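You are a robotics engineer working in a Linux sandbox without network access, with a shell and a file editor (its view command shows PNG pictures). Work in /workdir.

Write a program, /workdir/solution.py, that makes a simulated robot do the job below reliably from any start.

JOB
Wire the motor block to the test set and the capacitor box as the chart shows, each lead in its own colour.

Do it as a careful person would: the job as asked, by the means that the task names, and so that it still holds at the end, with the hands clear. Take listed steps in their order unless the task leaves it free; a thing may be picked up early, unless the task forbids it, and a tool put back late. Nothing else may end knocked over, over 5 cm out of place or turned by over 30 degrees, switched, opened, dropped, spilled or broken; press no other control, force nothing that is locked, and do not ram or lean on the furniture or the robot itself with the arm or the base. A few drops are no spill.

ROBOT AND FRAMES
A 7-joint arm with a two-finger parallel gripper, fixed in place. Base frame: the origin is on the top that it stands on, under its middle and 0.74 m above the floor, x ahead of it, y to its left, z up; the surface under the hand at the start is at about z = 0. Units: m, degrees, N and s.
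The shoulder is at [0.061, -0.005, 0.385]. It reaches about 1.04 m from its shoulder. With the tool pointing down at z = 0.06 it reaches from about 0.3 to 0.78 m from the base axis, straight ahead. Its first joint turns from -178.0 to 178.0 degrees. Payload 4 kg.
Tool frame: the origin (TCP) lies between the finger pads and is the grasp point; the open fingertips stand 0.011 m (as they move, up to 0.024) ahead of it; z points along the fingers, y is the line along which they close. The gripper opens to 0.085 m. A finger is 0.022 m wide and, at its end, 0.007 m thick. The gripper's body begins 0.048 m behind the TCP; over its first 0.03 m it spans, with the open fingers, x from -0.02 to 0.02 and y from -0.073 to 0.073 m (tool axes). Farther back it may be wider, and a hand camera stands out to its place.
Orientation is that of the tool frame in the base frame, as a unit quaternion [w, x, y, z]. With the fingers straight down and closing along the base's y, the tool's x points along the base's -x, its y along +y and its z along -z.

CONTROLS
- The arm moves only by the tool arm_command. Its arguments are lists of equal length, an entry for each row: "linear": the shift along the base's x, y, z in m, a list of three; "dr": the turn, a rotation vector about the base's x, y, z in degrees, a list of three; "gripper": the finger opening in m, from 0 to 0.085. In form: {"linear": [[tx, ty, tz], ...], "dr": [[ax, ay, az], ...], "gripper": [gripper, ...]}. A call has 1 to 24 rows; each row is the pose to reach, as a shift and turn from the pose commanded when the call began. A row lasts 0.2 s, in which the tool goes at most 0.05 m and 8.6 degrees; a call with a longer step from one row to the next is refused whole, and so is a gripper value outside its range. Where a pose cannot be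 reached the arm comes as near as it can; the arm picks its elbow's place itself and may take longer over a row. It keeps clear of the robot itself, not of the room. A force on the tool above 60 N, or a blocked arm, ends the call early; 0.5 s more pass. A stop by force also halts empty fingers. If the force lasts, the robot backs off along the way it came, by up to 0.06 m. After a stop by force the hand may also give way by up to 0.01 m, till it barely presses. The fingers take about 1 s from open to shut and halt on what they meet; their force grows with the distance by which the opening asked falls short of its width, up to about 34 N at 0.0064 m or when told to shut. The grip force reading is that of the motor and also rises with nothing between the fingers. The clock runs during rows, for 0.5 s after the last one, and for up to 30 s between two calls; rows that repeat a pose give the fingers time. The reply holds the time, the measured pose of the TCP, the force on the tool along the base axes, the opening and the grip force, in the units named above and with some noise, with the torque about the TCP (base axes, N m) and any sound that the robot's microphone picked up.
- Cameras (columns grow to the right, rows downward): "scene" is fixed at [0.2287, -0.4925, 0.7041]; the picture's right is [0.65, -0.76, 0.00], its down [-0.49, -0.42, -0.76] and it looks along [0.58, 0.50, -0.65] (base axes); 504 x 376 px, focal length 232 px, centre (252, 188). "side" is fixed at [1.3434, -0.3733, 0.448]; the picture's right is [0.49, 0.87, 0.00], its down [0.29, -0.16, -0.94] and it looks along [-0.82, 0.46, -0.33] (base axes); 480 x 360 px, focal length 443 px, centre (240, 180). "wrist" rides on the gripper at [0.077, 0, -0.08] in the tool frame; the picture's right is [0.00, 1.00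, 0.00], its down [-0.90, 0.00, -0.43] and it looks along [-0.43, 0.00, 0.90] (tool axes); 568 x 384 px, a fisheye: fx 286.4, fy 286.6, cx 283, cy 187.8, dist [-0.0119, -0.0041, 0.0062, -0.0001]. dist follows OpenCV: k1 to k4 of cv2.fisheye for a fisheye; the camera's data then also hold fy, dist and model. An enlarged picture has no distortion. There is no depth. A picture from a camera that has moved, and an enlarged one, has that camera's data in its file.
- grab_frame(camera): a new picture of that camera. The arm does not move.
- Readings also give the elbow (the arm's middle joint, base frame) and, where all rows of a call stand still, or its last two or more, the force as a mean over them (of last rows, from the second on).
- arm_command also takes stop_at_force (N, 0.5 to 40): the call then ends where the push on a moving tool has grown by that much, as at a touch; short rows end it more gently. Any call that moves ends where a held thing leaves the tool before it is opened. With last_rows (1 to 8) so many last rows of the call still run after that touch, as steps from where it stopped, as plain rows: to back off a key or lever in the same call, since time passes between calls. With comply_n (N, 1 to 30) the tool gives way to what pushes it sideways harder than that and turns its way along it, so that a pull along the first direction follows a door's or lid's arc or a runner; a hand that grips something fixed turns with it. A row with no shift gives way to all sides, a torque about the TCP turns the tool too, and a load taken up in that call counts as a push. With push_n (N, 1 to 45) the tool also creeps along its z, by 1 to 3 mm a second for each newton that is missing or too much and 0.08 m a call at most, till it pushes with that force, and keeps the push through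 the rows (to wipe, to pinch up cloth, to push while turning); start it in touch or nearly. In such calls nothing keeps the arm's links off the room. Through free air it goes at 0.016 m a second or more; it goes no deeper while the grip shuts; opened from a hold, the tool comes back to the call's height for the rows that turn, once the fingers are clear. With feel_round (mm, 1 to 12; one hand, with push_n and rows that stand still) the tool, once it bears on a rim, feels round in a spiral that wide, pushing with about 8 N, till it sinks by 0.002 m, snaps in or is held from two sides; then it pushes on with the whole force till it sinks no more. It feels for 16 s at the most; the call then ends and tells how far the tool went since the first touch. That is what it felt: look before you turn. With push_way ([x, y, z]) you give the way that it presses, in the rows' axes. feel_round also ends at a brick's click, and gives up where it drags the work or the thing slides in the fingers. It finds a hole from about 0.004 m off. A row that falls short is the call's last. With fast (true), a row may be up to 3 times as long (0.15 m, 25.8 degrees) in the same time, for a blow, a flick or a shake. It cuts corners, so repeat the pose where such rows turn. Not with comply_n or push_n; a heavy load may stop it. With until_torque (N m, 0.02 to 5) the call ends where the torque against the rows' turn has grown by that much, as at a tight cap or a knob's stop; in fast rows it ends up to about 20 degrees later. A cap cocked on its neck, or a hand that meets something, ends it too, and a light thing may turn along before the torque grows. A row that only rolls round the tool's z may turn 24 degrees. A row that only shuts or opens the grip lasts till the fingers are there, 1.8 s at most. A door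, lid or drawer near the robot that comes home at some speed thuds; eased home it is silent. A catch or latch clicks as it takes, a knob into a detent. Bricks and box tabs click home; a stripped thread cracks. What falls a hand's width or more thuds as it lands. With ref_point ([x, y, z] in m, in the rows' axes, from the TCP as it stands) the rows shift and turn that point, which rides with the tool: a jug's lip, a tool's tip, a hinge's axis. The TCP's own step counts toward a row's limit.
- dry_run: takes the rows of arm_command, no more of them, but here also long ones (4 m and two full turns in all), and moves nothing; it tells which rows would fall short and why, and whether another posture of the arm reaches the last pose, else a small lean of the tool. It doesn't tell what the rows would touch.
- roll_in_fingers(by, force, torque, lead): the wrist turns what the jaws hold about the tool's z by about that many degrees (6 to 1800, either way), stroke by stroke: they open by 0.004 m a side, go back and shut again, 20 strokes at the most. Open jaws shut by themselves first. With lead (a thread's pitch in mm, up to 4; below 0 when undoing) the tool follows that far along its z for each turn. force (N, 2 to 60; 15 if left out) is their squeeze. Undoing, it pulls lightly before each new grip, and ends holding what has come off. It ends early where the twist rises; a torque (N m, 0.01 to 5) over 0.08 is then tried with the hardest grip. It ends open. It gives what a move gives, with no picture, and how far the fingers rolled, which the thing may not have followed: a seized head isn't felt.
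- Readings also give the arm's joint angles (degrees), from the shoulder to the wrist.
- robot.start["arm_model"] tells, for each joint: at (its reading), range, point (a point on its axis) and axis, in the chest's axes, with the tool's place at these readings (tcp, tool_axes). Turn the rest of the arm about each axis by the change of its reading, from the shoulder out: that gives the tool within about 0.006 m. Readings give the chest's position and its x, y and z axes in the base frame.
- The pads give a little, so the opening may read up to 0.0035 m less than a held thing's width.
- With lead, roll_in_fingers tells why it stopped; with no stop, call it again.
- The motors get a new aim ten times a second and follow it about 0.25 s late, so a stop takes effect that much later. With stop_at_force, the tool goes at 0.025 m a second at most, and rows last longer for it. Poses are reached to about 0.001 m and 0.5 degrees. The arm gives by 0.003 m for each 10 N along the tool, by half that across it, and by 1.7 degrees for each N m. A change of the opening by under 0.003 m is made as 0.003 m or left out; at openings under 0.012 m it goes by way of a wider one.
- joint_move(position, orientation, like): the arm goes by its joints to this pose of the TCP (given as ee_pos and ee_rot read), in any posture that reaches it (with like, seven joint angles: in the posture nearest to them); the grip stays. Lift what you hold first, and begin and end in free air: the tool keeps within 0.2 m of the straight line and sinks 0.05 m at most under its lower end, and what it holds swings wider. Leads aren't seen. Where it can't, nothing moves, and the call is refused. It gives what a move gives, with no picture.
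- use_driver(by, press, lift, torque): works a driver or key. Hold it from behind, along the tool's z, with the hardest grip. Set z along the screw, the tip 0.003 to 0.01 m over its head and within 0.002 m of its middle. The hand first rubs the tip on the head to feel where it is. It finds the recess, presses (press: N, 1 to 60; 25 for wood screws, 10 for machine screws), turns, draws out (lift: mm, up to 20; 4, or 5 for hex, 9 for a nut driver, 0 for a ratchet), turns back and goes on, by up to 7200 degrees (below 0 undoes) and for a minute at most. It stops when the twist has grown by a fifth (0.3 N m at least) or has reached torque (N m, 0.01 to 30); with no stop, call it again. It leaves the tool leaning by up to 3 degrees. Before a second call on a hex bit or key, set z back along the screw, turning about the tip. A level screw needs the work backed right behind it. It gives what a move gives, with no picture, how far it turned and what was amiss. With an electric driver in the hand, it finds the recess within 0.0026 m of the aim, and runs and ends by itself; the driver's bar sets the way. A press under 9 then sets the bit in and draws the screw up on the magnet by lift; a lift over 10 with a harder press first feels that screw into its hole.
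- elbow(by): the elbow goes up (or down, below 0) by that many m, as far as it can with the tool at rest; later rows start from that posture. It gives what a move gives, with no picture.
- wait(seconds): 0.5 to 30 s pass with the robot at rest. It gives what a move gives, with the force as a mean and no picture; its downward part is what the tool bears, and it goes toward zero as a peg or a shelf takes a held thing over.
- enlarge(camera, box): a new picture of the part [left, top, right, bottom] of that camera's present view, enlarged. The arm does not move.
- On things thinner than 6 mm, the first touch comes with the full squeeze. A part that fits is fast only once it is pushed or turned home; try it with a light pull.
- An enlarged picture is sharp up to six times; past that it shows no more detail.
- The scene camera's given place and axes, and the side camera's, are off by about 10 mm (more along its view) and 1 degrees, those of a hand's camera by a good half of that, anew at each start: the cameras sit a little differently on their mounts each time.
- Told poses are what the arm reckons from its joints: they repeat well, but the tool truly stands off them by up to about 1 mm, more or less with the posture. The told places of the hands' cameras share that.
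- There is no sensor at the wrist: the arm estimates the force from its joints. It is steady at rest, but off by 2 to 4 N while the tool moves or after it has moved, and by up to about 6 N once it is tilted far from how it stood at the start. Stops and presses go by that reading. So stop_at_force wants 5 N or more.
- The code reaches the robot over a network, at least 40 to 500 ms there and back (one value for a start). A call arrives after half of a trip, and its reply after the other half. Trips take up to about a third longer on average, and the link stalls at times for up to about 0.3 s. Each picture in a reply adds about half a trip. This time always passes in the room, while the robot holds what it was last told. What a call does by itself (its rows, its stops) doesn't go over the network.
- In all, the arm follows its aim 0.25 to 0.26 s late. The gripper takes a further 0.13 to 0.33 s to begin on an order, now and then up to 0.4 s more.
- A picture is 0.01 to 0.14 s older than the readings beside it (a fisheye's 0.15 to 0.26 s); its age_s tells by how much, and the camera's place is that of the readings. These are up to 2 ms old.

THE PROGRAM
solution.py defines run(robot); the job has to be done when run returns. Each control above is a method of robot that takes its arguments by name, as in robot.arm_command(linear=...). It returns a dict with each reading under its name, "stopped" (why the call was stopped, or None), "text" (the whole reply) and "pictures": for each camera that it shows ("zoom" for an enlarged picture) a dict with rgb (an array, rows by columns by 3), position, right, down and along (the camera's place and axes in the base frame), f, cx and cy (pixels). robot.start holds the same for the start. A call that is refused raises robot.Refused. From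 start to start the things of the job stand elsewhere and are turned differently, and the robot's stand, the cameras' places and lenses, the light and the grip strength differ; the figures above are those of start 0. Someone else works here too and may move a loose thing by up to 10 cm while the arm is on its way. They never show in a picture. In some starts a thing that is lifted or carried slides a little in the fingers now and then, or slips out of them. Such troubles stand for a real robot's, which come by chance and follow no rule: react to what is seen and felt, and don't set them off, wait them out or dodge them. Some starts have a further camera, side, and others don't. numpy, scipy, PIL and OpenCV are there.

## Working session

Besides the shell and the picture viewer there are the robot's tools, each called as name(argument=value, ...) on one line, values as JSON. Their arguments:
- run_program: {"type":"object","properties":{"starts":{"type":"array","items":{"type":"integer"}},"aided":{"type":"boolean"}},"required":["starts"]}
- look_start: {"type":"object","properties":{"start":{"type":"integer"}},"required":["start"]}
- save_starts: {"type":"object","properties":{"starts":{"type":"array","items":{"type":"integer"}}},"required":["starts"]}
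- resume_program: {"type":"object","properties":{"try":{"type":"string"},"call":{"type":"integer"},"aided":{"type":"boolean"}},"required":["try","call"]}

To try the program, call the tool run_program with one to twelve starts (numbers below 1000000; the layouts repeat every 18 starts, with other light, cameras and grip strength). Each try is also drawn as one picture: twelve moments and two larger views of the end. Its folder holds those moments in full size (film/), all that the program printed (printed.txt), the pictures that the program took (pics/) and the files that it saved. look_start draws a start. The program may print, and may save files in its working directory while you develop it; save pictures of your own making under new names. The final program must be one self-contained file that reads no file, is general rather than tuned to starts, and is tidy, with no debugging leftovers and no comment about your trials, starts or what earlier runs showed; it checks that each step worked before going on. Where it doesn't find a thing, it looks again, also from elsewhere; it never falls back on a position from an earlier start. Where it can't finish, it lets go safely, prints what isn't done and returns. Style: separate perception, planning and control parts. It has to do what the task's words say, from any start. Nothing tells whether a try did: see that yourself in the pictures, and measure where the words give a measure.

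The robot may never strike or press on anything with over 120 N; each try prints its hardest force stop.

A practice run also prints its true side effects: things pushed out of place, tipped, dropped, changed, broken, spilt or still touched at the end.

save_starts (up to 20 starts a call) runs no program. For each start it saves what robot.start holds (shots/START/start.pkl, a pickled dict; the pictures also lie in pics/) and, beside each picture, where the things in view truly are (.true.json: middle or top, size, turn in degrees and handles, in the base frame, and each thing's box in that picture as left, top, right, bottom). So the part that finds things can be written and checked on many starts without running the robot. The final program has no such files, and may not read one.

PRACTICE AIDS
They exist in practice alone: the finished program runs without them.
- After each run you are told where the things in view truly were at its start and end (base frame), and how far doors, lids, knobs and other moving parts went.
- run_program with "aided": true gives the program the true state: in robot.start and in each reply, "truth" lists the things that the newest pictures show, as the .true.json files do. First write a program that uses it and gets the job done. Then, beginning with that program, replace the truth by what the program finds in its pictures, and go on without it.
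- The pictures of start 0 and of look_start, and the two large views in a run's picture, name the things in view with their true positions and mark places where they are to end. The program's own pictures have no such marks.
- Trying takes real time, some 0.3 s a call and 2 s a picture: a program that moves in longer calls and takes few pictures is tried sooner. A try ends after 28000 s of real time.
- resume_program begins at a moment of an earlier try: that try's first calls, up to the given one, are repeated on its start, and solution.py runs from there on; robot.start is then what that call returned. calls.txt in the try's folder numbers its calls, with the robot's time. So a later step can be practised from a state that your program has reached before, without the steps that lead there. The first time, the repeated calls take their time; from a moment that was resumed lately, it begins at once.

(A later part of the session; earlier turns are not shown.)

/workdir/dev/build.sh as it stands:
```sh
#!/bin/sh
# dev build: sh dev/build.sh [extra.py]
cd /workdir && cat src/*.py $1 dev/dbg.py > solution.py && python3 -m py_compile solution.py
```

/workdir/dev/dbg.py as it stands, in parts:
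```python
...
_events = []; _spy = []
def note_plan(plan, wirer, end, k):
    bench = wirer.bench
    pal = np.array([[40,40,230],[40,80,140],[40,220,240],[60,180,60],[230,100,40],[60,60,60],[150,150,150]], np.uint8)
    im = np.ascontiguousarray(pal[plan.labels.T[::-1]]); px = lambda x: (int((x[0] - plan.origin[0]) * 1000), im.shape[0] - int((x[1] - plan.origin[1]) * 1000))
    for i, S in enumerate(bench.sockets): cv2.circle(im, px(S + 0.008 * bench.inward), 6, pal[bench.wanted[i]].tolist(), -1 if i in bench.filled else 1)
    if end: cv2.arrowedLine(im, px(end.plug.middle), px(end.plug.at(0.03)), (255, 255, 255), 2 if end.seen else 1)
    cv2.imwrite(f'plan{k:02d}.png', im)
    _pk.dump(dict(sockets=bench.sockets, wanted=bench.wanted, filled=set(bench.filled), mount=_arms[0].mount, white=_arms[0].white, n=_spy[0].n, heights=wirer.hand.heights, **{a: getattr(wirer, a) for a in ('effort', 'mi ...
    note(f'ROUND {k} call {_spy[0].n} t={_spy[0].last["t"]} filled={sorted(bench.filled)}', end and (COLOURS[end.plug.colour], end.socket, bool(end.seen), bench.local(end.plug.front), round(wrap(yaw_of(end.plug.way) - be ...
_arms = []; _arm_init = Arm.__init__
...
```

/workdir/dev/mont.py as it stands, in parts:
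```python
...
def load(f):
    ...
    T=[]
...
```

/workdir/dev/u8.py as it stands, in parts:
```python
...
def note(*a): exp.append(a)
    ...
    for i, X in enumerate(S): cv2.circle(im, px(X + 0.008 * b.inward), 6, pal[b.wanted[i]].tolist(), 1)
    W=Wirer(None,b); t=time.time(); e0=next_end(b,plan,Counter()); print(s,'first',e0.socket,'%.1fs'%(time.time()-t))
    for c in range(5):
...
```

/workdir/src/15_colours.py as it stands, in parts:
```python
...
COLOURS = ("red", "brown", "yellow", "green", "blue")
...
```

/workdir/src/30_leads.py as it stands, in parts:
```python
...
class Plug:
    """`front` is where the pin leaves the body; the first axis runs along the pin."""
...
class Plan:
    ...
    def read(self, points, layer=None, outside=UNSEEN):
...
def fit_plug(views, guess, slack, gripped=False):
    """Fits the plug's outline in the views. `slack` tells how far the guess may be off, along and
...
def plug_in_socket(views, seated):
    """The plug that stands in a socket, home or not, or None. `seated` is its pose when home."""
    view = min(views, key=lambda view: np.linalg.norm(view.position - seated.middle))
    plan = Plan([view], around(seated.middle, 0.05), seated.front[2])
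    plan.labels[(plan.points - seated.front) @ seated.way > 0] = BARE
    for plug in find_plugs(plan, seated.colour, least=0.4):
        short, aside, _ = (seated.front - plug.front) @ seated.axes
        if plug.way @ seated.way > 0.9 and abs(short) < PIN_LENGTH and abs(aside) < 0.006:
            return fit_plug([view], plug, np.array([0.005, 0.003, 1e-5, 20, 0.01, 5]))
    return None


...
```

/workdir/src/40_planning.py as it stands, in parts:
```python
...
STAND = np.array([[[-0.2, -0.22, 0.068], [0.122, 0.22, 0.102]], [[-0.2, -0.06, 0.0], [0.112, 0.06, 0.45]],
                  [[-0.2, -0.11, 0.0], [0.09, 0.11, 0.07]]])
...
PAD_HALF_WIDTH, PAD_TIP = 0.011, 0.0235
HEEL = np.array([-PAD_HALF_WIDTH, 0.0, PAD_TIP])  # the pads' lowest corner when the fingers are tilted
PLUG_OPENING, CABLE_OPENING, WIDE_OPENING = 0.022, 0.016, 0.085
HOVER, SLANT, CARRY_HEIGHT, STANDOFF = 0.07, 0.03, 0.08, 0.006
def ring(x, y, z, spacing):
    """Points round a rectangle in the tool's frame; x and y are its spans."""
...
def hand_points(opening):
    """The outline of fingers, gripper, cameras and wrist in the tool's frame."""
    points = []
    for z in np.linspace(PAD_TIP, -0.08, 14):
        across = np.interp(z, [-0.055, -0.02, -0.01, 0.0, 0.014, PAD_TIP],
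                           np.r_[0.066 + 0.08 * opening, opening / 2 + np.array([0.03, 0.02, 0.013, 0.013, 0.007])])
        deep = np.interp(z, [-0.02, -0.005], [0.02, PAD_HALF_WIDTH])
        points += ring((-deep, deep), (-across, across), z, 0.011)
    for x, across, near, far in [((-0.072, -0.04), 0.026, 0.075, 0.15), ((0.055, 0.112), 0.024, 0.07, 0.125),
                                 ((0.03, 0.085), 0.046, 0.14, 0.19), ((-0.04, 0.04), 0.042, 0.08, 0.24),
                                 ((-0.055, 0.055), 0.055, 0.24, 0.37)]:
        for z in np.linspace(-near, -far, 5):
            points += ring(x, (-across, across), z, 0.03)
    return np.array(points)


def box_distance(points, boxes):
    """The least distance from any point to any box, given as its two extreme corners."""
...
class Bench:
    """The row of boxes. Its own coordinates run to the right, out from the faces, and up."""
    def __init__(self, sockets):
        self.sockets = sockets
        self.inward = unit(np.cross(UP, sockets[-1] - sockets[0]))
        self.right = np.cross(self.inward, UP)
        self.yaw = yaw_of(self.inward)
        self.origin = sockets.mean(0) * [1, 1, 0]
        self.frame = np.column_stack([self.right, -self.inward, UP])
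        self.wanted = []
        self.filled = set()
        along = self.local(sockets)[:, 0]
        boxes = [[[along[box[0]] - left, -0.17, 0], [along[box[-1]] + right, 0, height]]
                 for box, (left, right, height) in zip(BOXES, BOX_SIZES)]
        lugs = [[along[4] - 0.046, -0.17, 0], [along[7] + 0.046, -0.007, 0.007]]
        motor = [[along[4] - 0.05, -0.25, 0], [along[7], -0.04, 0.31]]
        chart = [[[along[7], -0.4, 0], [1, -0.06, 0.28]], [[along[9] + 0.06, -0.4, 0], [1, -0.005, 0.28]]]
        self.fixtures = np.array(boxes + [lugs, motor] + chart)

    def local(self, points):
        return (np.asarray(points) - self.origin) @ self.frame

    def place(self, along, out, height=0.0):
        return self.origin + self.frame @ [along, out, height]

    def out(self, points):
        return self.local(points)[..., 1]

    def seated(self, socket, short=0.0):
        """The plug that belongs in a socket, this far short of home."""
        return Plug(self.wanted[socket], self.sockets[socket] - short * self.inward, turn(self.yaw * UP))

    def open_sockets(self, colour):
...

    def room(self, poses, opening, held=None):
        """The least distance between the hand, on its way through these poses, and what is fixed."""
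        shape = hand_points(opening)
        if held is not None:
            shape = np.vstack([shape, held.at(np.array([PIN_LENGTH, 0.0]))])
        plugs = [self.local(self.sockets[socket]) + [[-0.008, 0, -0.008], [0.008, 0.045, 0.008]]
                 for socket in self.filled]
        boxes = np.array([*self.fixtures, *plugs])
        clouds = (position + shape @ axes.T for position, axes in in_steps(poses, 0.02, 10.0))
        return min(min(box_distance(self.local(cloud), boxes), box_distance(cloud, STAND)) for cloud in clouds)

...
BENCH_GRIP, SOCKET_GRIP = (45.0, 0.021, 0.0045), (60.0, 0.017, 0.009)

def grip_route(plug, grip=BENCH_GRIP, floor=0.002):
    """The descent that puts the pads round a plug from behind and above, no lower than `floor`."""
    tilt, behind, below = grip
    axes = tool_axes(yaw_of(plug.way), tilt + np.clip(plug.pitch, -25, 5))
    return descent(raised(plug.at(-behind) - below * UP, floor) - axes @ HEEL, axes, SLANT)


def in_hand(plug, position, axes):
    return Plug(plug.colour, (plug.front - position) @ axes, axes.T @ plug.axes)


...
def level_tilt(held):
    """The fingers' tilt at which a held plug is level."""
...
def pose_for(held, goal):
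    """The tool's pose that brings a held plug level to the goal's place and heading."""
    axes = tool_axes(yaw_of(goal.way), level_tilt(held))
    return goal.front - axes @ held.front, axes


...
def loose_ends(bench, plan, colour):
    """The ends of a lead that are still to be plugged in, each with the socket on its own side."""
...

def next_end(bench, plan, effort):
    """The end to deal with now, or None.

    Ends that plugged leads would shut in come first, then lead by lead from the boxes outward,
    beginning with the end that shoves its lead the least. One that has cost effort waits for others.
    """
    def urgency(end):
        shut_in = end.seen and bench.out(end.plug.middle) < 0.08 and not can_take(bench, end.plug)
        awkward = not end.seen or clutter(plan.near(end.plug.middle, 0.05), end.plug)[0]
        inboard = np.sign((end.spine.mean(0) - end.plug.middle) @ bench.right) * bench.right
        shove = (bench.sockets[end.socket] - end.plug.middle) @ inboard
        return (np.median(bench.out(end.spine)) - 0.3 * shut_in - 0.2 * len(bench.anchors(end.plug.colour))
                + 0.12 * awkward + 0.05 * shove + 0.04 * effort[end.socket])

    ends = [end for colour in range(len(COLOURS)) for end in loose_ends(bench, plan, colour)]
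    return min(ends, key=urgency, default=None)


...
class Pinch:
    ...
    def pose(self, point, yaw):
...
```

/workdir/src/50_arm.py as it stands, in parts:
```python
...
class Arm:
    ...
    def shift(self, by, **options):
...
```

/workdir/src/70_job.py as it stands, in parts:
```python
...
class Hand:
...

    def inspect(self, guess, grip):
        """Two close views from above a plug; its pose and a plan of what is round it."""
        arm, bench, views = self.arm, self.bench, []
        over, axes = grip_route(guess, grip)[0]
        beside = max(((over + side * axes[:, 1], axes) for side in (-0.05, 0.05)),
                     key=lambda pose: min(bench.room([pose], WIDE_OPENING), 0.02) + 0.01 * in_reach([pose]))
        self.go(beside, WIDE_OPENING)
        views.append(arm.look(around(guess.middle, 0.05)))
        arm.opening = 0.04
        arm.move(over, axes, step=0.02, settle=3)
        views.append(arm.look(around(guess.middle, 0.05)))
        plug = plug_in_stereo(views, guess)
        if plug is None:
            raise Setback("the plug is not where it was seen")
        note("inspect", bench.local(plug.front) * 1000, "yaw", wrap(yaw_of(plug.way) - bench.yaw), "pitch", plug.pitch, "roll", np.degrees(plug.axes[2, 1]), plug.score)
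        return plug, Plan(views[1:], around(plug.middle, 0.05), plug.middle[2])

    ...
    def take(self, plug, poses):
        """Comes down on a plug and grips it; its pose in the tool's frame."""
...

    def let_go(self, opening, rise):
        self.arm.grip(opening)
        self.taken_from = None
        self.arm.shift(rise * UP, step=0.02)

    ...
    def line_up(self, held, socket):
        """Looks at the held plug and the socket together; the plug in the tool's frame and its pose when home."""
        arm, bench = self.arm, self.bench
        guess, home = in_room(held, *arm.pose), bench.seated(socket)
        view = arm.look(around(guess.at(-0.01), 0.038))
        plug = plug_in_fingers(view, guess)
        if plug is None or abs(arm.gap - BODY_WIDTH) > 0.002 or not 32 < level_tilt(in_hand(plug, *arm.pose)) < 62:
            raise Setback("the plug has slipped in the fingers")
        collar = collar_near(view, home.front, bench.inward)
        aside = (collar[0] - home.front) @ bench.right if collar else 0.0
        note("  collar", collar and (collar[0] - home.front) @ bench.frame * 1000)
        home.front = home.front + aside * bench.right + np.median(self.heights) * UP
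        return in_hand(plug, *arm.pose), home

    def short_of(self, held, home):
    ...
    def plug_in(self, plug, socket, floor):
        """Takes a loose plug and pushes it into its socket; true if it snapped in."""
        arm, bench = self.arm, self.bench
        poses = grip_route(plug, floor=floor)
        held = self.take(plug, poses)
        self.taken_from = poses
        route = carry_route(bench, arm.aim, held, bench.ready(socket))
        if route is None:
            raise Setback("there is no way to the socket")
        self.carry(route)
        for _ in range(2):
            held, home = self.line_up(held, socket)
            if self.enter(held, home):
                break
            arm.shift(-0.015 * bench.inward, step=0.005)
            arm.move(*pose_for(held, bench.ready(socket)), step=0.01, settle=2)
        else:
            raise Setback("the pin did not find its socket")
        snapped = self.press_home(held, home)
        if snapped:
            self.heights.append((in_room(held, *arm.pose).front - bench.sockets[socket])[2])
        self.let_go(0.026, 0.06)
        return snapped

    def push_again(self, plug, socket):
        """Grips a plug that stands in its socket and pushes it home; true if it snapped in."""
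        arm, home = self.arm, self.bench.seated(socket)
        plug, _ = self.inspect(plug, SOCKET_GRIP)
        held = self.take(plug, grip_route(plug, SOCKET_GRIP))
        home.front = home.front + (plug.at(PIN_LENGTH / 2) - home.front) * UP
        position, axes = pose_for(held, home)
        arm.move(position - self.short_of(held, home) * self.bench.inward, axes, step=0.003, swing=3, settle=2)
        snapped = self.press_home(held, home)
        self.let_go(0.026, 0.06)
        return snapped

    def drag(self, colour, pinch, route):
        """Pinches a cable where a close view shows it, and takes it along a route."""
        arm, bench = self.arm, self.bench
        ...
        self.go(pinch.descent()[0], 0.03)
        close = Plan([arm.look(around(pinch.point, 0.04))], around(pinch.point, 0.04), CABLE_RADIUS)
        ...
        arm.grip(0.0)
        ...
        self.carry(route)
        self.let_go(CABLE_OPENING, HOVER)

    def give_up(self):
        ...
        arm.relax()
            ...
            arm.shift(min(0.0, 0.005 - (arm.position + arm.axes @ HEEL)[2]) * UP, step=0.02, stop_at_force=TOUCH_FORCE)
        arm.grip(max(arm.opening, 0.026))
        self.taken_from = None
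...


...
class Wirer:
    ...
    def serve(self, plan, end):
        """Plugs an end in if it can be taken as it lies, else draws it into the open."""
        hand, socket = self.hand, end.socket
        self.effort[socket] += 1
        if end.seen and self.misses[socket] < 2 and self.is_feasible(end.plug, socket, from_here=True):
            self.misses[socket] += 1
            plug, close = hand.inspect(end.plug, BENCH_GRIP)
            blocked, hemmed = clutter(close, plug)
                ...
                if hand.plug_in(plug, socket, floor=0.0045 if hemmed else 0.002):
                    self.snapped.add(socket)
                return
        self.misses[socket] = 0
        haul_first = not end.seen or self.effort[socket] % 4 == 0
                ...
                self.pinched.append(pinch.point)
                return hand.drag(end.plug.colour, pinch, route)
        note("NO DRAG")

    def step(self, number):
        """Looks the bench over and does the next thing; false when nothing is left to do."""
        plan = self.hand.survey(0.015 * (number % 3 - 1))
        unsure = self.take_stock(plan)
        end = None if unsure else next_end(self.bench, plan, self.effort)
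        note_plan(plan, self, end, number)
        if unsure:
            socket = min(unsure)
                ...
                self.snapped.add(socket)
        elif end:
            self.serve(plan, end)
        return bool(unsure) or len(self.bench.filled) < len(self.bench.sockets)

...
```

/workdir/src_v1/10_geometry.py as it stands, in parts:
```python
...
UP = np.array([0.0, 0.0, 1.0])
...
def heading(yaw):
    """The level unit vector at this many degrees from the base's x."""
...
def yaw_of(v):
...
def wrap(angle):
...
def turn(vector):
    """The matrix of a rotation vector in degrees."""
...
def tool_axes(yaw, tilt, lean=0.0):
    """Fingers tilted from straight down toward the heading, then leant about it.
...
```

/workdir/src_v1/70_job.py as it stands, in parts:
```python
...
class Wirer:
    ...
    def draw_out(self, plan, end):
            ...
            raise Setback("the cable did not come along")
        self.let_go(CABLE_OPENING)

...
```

View /workdir/start0/pics/000_scene.png

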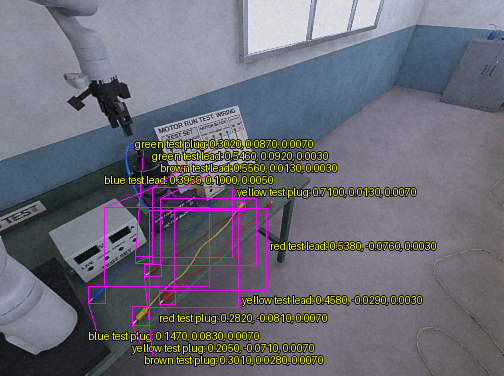

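```bash
cd /workdir && python3 - <<'EOF'
import re
def sub(path, old, new):
    s=open(path).read(); assert s.count(old)==1,(path,old,s.count(old)); open(path,'w').write(s.replace(old,new))
p='src/40_planning.py'
s=open(p).read()
a=s.index('    points = []\n    for z in np.linspace(PAD_TIP'); b=s.index('    return np.array(points)\n\n\ndef box_distance')
s=s[:a]+'''    points = []
    for z in np.r_[PAD_TIP, np.linspace(0.017, -0.079, 13)]:
        across = np.interp(z, [-0.068, -0.048, -0.023, -0.015, 0.017, PAD_TIP],
                           np.array([0.062, 0.048, 0.0305, 0.0135, 0.0135, 0.007])
                           + opening * np.array([0.15, 0.3, 0.5, 0.5, 0.5, 0.5]))
        outer, inner = (np.interp(z, [-0.02, -0.005], [deep, PAD_HALF_WIDTH]) for deep in (0.014, 0.02))
        points += ring((-outer, outer), (-across, across), z, 0.011)
        points += ring((-inner, inner), (-0.7 * across, 0.7 * across), z, 0.03)
    for x, across, near, far in [((-0.06, -0.03), 0.026, 0.078, 0.13), ((0.058, 0.105), 0.02, 0.074, 0.122),
                                 ((0.03, 0.082), 0.047, 0.128, 0.18), ((-0.04, 0.04), 0.042, 0.08, 0.24),
                                 ((-0.05, 0.05), 0.05, 0.24, 0.37)]:
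        for z in np.linspace(-near, -far, 5):
            points += ring(x, (-across, across), z, 0.03)
'''+s[b:]
open(p,'w').write(s)
sub(p,'''        self.fixtures = np.array(boxes + [lugs, motor] + chart)
''','''        self.fixtures = np.array(boxes + [lugs, motor] + chart)
        self.leans = [max((0, 8, -8, 16, -16, 24, -24), key=lambda lean: min(self._off_stand(socket, lean), 0.009))
                      for socket in sockets]

    def _off_stand(self, socket, lean):
        """How far a hand that works at a socket with this lean keeps from the robot's stand."""
        tools = [tool_axes(self.yaw, tilt, lean) for tilt in (42, 52)]
        return min(box_distance(socket - back * self.inward + (hand_points(RELEASE_OPENING) - HEEL) @ axes.T, STAND)
                   for axes, back in product(tools, (0.02, 0.05)))
''')
sub(p,'''        return Plug(self.wanted[socket], self.sockets[socket] - short * self.inward, turn(self.yaw * UP))
''','''        axes = turn(self.leans[socket] * self.inward) @ turn(self.yaw * UP)
        return Plug(self.wanted[socket], self.sockets[socket] - short * self.inward, axes)
''')
sub(p,'PLUG_OPENING, CABLE_OPENING, WIDE_OPENING = 0.022, 0.016, 0.085','CABLE_OPENING, PLUG_OPENING, RELEASE_OPENING, WIDE_OPENING = 0.016, 0.022, 0.026, 0.085')
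sub(p,'''def grip_route(plug, grip=BENCH_GRIP, floor=0.002):''','''def grip_route(plug, grip=BENCH_GRIP, floor=0.002, lean=0.0):''')
sub(p,'''tilt + np.clip(plug.pitch, -25, 5))''','''tilt + np.clip(plug.pitch, -25, 5), lean)''')
sub(p,'''    """The tool's pose that brings a held plug level to the goal's place and heading."""
    axes = tool_axes(yaw_of(goal.way), level_tilt(held))
''','''    """The tool's pose that brings a held plug to the goal's pose."""
    axes = goal.axes @ tool_axes(0, level_tilt(held))
''')
sub(p,'''def next_end(bench, plan, effort):
    """The end to deal with now, or None.
''','''def ends_in_order(bench, plan, effort):
    """The loose ends in the order in which to deal with them.
''')
sub(p,'''    ends = [end for colour in range(len(COLOURS)) for end in loose_ends(bench, plan, colour)]
    return min(ends, key=urgency, default=None)
''','''    return sorted((end for colour in range(len(COLOURS)) for end in loose_ends(bench, plan, colour)), key=urgency)
''')
sub(p,'''def in_hand(plug, position, axes):''','''def regrip_route(bench, plug, socket):
    """The descent on a plug that stands in its socket, as flat as there is room for: a flat hand pushes best."""
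    routes = [grip_route(plug, (tilt, *SOCKET_GRIP[1:]), lean=bench.leans[socket]) for tilt in (SOCKET_GRIP[0], 52, 45)]
    return max(routes, key=lambda poses: min(bench.room(poses, RELEASE_OPENING, skip=socket), 0.003))


def in_hand(plug, position, axes):''')
sub(p,'''    def room(self, poses, opening, held=None):
        """The least distance between the hand, on its way through these poses, and what is fixed."""''','''    def room(self, poses, opening, held=None, skip=None):
        """The least distance between the hand, on its way through these poses, and what is fixed.

        Plugs in sockets count as fixed, but for the one in the socket `skip`.
        """''')
sub(p,'''                 for socket in self.filled]
        boxes''','''                 for socket in self.filled - {skip}]
        boxes''')

p='src/30_leads.py'
sub(p,'''            return fit_plug([view], plug, np.array([0.005, 0.003, 1e-5, 20, 0.01, 5]))
''','''            plug = fit_plug([view], plug, np.array([0.005, 0.003, 1e-5, 20, 0.01, 5]))
            if plug.score > 0.6 and (seated.front - plug.front) @ seated.way > -0.003:
                return plug
''')

p='src/70_job.py'
sub(p,'''    def inspect(self, guess, grip):
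        """Two close views from above a plug; its pose and a plan of what is round it."""
        arm, bench, views = self.arm, self.bench, []
        over, axes = grip_route(guess, grip)[0]
''','''    def inspect(self, guess, over, axes):
        """Views a plug from a pose over it and from beside that; its pose and a plan of what is round it."""
        arm, bench, views = self.arm, self.bench, []
''')
sub(p,'''        aside = (collar[0] - home.front) @ bench.right if collar else 0.0
''','''        aside = (collar[0] - home.front) @ home.axes[:, 1] if collar else 0.0
''')
sub(p,'''home.front + aside * bench.right + np.median''','''home.front + aside * home.axes[:, 1] + np.median''')
s=open(p).read().replace('self.let_go(0.026, 0.06)','self.let_go(RELEASE_OPENING)').replace('self.let_go(CABLE_OPENING, HOVER)','self.let_go(CABLE_OPENING)').replace('max(arm.opening, 0.026)','max(arm.opening, RELEASE_OPENING)').replace('def let_go(self, opening, rise):','def let_go(self, opening):').replace('self.arm.shift(rise * UP, step=0.02)','self.arm.shift(HOVER * UP, step=0.02)');open(p,'w').write(s)
sub(p,'''        arm, home = self.arm, self.bench.seated(socket)
        plug, _ = self.inspect(plug, SOCKET_GRIP)
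        held = self.take(plug, grip_route(plug, SOCKET_GRIP))
''','''        arm, bench, home = self.arm, self.bench, self.bench.seated(socket)
        plug, _ = self.inspect(plug, *regrip_route(bench, plug, socket)[0])
        held = self.take(plug, regrip_route(bench, plug, socket))
''')
sub(p,'self.short_of(held, home) * self.bench.inward, axes, step=0.003','self.short_of(held, home) * bench.inward, axes, step=0.003')
sub(p,'''        """Plugs an end in if it can be taken as it lies, else draws it into the open."""''','''        """Plugs an end in if it can be taken as it lies, else draws it into the open; false if neither can be tried."""''')
sub(p,'hand.inspect(end.plug, BENCH_GRIP)','hand.inspect(end.plug, *grip_route(end.plug)[0])')
sub(p,'''                    self.snapped.add(socket)
                return
''','''                    self.snapped.add(socket)
                return True
''')
sub(p,'''                return hand.drag(end.plug.colour, pinch, route)
        note("NO DRAG")
''','''                hand.drag(end.plug.colour, pinch, route)
                return True
        note("NO DRAG")
        return False
''')
sub(p,'''        end = None if unsure else next_end(self.bench, plan, self.effort)
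        note_plan(plan, self, end, number)
''','''        ends = [] if unsure else ends_in_order(self.bench, plan, self.effort)
        note_plan(plan, self, ends, number)
''')
sub(p,'''        elif end:
            self.serve(plan, end)
''','''        for end in ends:
            if self.serve(plan, end):
                break
''')
sub(p,'''        self.effort[socket] += 1
''','''        self.effort[socket] += 1
        note("serve", COLOURS[end.plug.colour], socket, bool(end.seen), self.bench.local(end.plug.front), round(wrap(yaw_of(end.plug.way) - self.bench.yaw)))
''')
p='dev/dbg.py'
sub(p,'def note_plan(plan, wirer, end, k):\n','def note_plan(plan, wirer, ends, k):\n    end = ends[0] if ends else None\n')
sub(p,""", end and (COLOURS[end.plug.colour], end.socket, bool(end.seen), bench.local(end.plug.front), round(wrap(yaw_of(end.plug.way) - bench.yaw))))""",""", [e.socket if e.seen else f'{e.socket}?' for e in ends])""")
sub('dev/u8.py','next_end(b,plan,Counter())','ends_in_order(b,plan,Counter())[0]')
sub('dev/u8.py',"print(s,'first'","print(s,b.leans,'first'")
EOF
cat > dev/ed.py <<'EOF'
def sub(path, old, new, n=1):
    path='/workdir/'+path; s=open(path).read(); assert s.count(old)==n,(path,old,s.count(old)); open(path,'w').write(s.replace(old,new))
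def between(path, a, b, new):
    path='/workdir/'+path; s=open(path).read(); i=s.index(a); j=s.index(b,i); open(path,'w').write(s[:i]+new+s[j:])
G,C,S,L,PL,A,SU,J=['src/'+n+'.py' for n in '10_geometry 15_colours 20_sockets 30_leads 40_planning 50_arm 60_setup 70_job'.split()]
EOF
time python3 dev/u8.py
```

```text
1 [0, 0, 0, 0, 0, 0, 0, 0, 0, 0] first 2 0.9s
   yellow 4 True [-0.1664  0.017 ] 76 -> (0.061, 57, 52) (array([-0.1875,  0.1698]), 82) 0.1s
   green 2 True [-0.1996  0.0554] 85 -> (0.067, 85, 52) (array([-0.2178,  0.0672]), 76) 0.1s
   green 5 True [0.3369 0.0607] -91 -> (0.06, -70, 30) (array([0.3571, 0.0812]), -88) 0.1s
2 [0, 0, 0, 0, 0, 0, 0, 0, 0, 0] first 2 0.9s
   brown 0 True [-0.2994  0.1024] 115 -> (0.373, -48, 42) [] 0.3s
   brown 6 True [0.2281 0.0224] -90 -> (0.107, -57, 52) (array([0.2486, 0.0809]), -89) 0.1s
   green 2 True [-0.1756  0.0248] 92 -> None [] 0.6s
   green 5 True [0.3554 0.0518] -112 -> None [] 0.6s
   blue 1 True [-0.3981  0.0404] 87 -> (0.059, 66, 52) (array([-0.4379,  0.0534]), 84) 0.1s
4 [24, 0, 0, 0, 0, 0, 0, 0, 0, 0] first 2 0.9s
   brown 0 True [-0.2971  0.0712] 93 -> (0.06, 74, 30) (array([-0.2958,  0.0822]), 77) 0.1s
   brown 6 True [0.241  0.0398] -86 -> (0.169, 67, 30) [] 0.1s
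   green 2 True [-0.2183  0.0366] 91 -> (0.061, 48, 42) (array([-0.1982,  0.0986]), 82) 0.1s
   green 5 True [0.319  0.0317] -92 -> (0.061, -48, 42) (array([0.3181, 0.0715]), -79) 0.1s
5 [24, 0, 0, 0, 0, 0, 0, 0, 0, 0] first 4 0.8s
   brown 6 True [0.3188 0.0201] -71 -> (0.066, -71, 52) (array([0.3824, 0.1189]), -90) 0.1s
   yellow 4 True [-0.0972  0.0281] 86 -> (0.36, -73, 30) [] 0.3s
   yellow 9 True [0.4353 0.0717] -95 -> (0.06, -94, 30) (array([0.4556, 0.0814]), -88) 0.1s
   green 2 True [-0.1744  0.0644] 106 -> (0.058, 61, 30) (array([-0.1573,  0.1329]), 92) 0.1s
6 [24, 0, 0, 0, 0, 0, 0, 0, 0, 0] first 4 0.8s
   brown 0 True [-0.1917  0.0115] 66 -> (0.066, 66, 52) (array([-0.2369,  0.1012]), 85) 0.1s
   yellow 4 True [-0.0729  0.0056] 89 -> (0.25, -38, 52) [] 0.3s
   yellow 9 True [0.4643 0.0371] -92 -> (0.06, -47, 42) (array([0.4637, 0.073 ]), -80) 0.1s
   green 5 True [0.2442 0.0348] -89 -> (0.292, -19, 30) [] 0.3s
9 [0, 0, 0, 0, 0, 0, 0, 0, 0, 0] first 2 0.8s
   red 8 False [0.3786 0.2124] -72 -> (0.171, -87, 30) [] 0.0s
   green 2 True [-0.1364  0.039 ] 88 -> (0.063, 67, 52) (array([-0.2365,  0.1333]), 81) 0.1s
   green 5 True [0.3966 0.0091] -87 -> (0.309, -48, 52) [] 0.5s
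   blue 1 True [-0.2837  0.0639] 92 -> (0.061, 75, 30) (array([-0.264 ,  0.1348]), 94) 0.1s
   blue 7 True [0.2504 0.0329] -86 -> (0.089, -57, 42) (array([0.3309, 0.0915]), -87) 0.1s
10 [24, 0, 0, 0, 0, 0, 0, 0, 0, 0] first 2 0.9s
11 [0, 0, 0, 0, 0, 0, 0, 0, 0, 0] first 0 1.0s
   brown 0 True [-0.3191  0.0355] 90 -> (0.061, 48, 42) (array([-0.318 ,  0.0711]), 78) 0.1s
   brown 6 True [0.2178 0.0376] -90 -> (0.06, -46, 30) (array([0.2764, 0.07  ]), -77) 0.1s
   green 2 True [-0.1503  0.0203] 74 -> (0.11, 71, 42) (array([-0.1546,  0.0859]), 85) 0.1s
12 [24, 0, 0, 0, 0, 0, 0, 0, 0, 0] first 0 0.8s
   red 8 False [0.3819 0.1743] -72 -> (0.168, -87, 30) [] 0.0s
   brown 0 True [-0.1851  0.0117] 88 -> (0.113, 38, 52) (array([-0.1651,  0.1204]), 85) 0.2s
   brown 6 True [0.3511 0.0362] -92 -> (0.06, -46, 30) (array([0.3515, 0.1251]), -84) 0.1s
   yellow 4 True [-0.1025  0.0426] 84 -> (0.179, 90, 30) [] 0.1s
   green 5 True [0.2417 0.0135] -78 -> (0.168, -62, 30) [] 0.1s
14 [24, 0, 0, 0, 0, 0, 0, 0, 0, 0] first 9 0.7s
   red 8 False [0.3886 0.2077] -92 -> (0.172, 88, 15) [] 0.0s
   yellow 4 True [-0.1328  0.0278] 91 -> (0.058, 49, 42) (array([-0.1732,  0.1738]), 86) 0.1s
   yellow 9 True [0.404  0.0162] -89 -> (0.065, -41, 52) (array([0.403, 0.072]), -80) 0.1s
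   green 2 True [-0.2407  0.0819] 99 -> (0.06, 79, 30) (array([-0.2615,  0.0925]), 87) 0.1s
   blue 7 True [0.259  0.0462] -79 -> (0.061, -75, 30) (array([0.2573, 0.0629]), -70) 0.1s
15 [16, 0, 0, 0, 0, 0, 0, 0, 0, 0] first 5 0.8s
   green 5 True [0.266  0.0511] -96 -> (0.059, -52, 30) (array([0.2662, 0.1483]), -84) 0.1s
   blue 1 True [-0.1659  0.0265] 82 -> (0.059, 62, 52) (array([-0.146 ,  0.1459]), 82) 0.1s
16 [0, 0, 0, 0, 0, 0, 0, 0, 0, 0] first 0 0.7s
   brown 0 True [-0.3332  0.0488] 83 -> (0.06, 63, 30) (array([-0.3338,  0.0793]), 86) 0.1s
   yellow 4 False [-0.141   0.1408] 75 -> (0.168, 90, 15) [] 0.0s
   green 5 True [0.2589 0.0445] -81 -> (0.064, -80, 15) (array([0.2595, 0.0767]), -84) 0.1s
   blue 1 False [-0.2876  0.2134] 103 -> (0.17, -77, 15) [] 0.0s
real	0m32.291s
user	0m35.651s
sys	0m0.276s
```

```bash
cd /workdir && cat > dev/u9.py <<'EOF'
exec(open('/workdir/dev/lib.py').read())
cal=pickle.load(open('/workdir/tmp/cal8.pkl','rb'))
for s in (4,5,6,10,12,14,15,1):
    m,S=cal[s]; b=Bench(S); b.wanted=[1,4,3,0,2,3,1,4,0,2]; k=0 if s!=1 else 9
    print(s,S[k],b.yaw)
    for lean in (0,8,12,16,24):
        tools=[tool_axes(b.yaw,t,lean) for t in (42,45,52,60)]
        b.filled={1}
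        print('  ',lean,[[round(1000*min(box_distance(S[k]-back*b.inward+(hand_points(0.026)-HEEL)@ax.T,STAND[j:j+1]) for back in (0.02,0.05))) for j in range(3)] for ax in tools], 
          [round(1000*box_distance(b.local(S[k]-0.021*b.inward-0.0045*UP+(hand_points(0.026)-HEEL)@ax.T),(b.local(S[1])+[[-0.008, 0, -0.008], [0.008, 0.045, 0.008]])[None])) for ax in tools])
EOF
python3 dev/u9.py
```

```text
4 [0.1741 0.1509 0.0464] 89.86779186854176
   0 [[0, 0, 39], [0, 0, 37], [0, 0, 33], [0, 0, 27]] [13, 13, 13, 13]
   8 [[5, 6, 47], [4, 6, 46], [0, 4, 43], [0, 3, 37]] [11, 12, 11, 11]
   12 [[10, 12, 51], [8, 11, 50], [4, 9, 47], [0, 7, 41]] [10, 10, 10, 10]
   16 [[15, 17, 55], [13, 16, 54], [9, 14, 51], [2, 11, 46]] [9, 9, 9, 9]
   24 [[24, 29, 62], [22, 28, 61], [19, 24, 58], [13, 20, 54]] [5, 5, 5, 5]
5 [0.1723 0.1502 0.0451] 90.07778378215365
   0 [[0, 0, 37], [0, 0, 35], [0, 0, 31], [0, 0, 25]] [14, 14, 14, 14]
   8 [[3, 5, 45], [2, 4, 44], [0, 3, 41], [0, 1, 35]] [12, 12, 12, 12]
   12 [[8, 10, 49], [6, 10, 48], [2, 8, 45], [0, 5, 40]] [10, 10, 10, 10]
   16 [[13, 16, 53], [11, 15, 52], [7, 13, 49], [1, 9, 44]] [9, 9, 9, 9]
   24 [[22, 28, 60], [21, 27, 59], [17, 23, 56], [11, 18, 52]] [5, 5, 5, 5]
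6 [0.1719 0.1504 0.0457] 90.02564699209493
   0 [[0, 0, 37], [0, 0, 35], [0, 0, 31], [0, 0, 25]] [14, 14, 14, 14]
   8 [[3, 4, 45], [2, 4, 44], [0, 2, 41], [0, 1, 35]] [12, 12, 12, 12]
   12 [[8, 10, 49], [6, 9, 48], [2, 7, 45], [0, 5, 40]] [10, 10, 10, 10]
   16 [[13, 15, 53], [11, 14, 52], [7, 12, 49], [0, 9, 44]] [9, 9, 9, 9]
   24 [[22, 27, 60], [20, 26, 59], [17, 22, 56], [11, 18, 52]] [5, 5, 5, 5]
10 [0.1736 0.1505 0.0456] 89.94689959901457
   0 [[0, 0, 38], [0, 0, 37], [0, 0, 32], [0, 0, 26]] [14, 14, 14, 14]
   8 [[4, 6, 47], [3, 5, 45], [0, 4, 42], [0, 2, 36]] [12, 12, 12, 12]
   12 [[9, 11, 51], [8, 10, 49], [3, 9, 46], [0, 6, 41]] [10, 10, 10, 10]
   16 [[14, 17, 54], [12, 16, 53], [8, 14, 50], [2, 10, 45]] [9, 9, 9, 9]
   24 [[23, 29, 61], [22, 28, 60], [18, 24, 57], [12, 19, 53]] [5, 5, 5, 5]
12 [0.1722 0.1504 0.0458] 89.94863706619141
   0 [[0, 0, 37], [0, 0, 36], [0, 0, 31], [0, 0, 25]] [14, 14, 14, 14]
   8 [[3, 4, 45], [2, 4, 44], [0, 3, 41], [0, 1, 35]] [12, 12, 12, 12]
   12 [[8, 10, 49], [6, 9, 48], [2, 7, 45], [0, 5, 40]] [10, 10, 10, 10]
   16 [[13, 16, 53], [11, 15, 52], [7, 12, 49], [0, 9, 44]] [9, 9, 9, 9]
   24 [[22, 28, 60], [21, 26, 59], [17, 23, 56], [11, 18, 52]] [5, 5, 5, 5]
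14 [0.1728 0.1505 0.0468] 89.92035551643629
   0 [[0, 0, 38], [0, 0, 37], [0, 0, 33], [0, 0, 26]] [14, 14, 14, 14]
   8 [[4, 5, 46], [2, 4, 45], [0, 3, 42], [0, 2, 36]] [12, 12, 12, 12]
   12 [[9, 10, 50], [7, 10, 49], [3, 8, 46], [0, 5, 41]] [10, 10, 10, 10]
   16 [[14, 16, 54], [12, 15, 53], [8, 13, 50], [2, 10, 45]] [9, 9, 9, 9]
   24 [[23, 28, 60], [21, 27, 60], [17, 23, 57], [12, 19, 53]] [5, 5, 5, 5]
15 [0.1748 0.1508 0.0452] 89.9997891670435
   0 [[0, 0, 39], [0, 0, 37], [0, 0, 33], [0, 0, 27]] [13, 13, 13, 13]
   8 [[5, 7, 48], [5, 7, 46], [0, 5, 43], [0, 4, 37]] [11, 11, 11, 11]
   12 [[10, 12, 52], [9, 12, 50], [4, 10, 47], [0, 8, 42]] [10, 10, 10, 10]
   16 [[15, 18, 55], [13, 17, 54], [9, 15, 51], [3, 12, 46]] [8, 9, 9, 8]
   24 [[24, 30, 62], [23, 29, 61], [19, 25, 58], [13, 21, 54]] [5, 5, 5, 5]
1 [ 0.2333 -0.0513  0.0458] -89.94138058209272
   0 [[47, 55, 88], [46, 55, 87], [45, 55, 83], [45, 55, 80]] [428, 428, 427, 427]
   8 [[36, 43, 76], [36, 43, 75], [36, 44, 73], [36, 46, 72]] [439, 438, 437, 435]
   12 [[31, 31, 71], [31, 32, 70], [31, 36, 69], [32, 42, 69]] [445, 444, 442, 439]
   16 [[26, 17, 65], [25, 18, 65], [26, 23, 65], [28, 31, 65]] [450, 449, 447, 444]
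   24 [[13, 0, 55], [14, 0, 55], [17, 2, 55], [21, 13, 56]] [462, 461, 457, 452]
```

View /workdir/start0/pics/000_side.png

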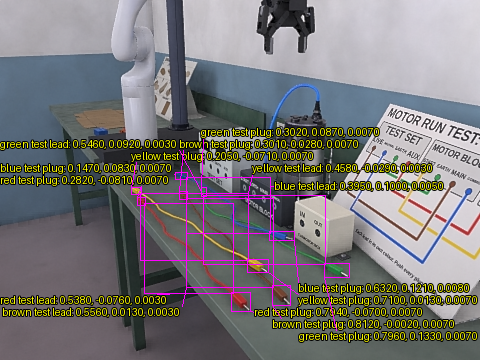

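```bash
cd /workdir && python3 - <<'EOF'
exec(open('dev/ed.py').read())
sub(PL,'for tilt in (42, 52)]','for tilt in (42, 46)]')
EOF
sh dev/build.sh
```

```text
(no output)
```

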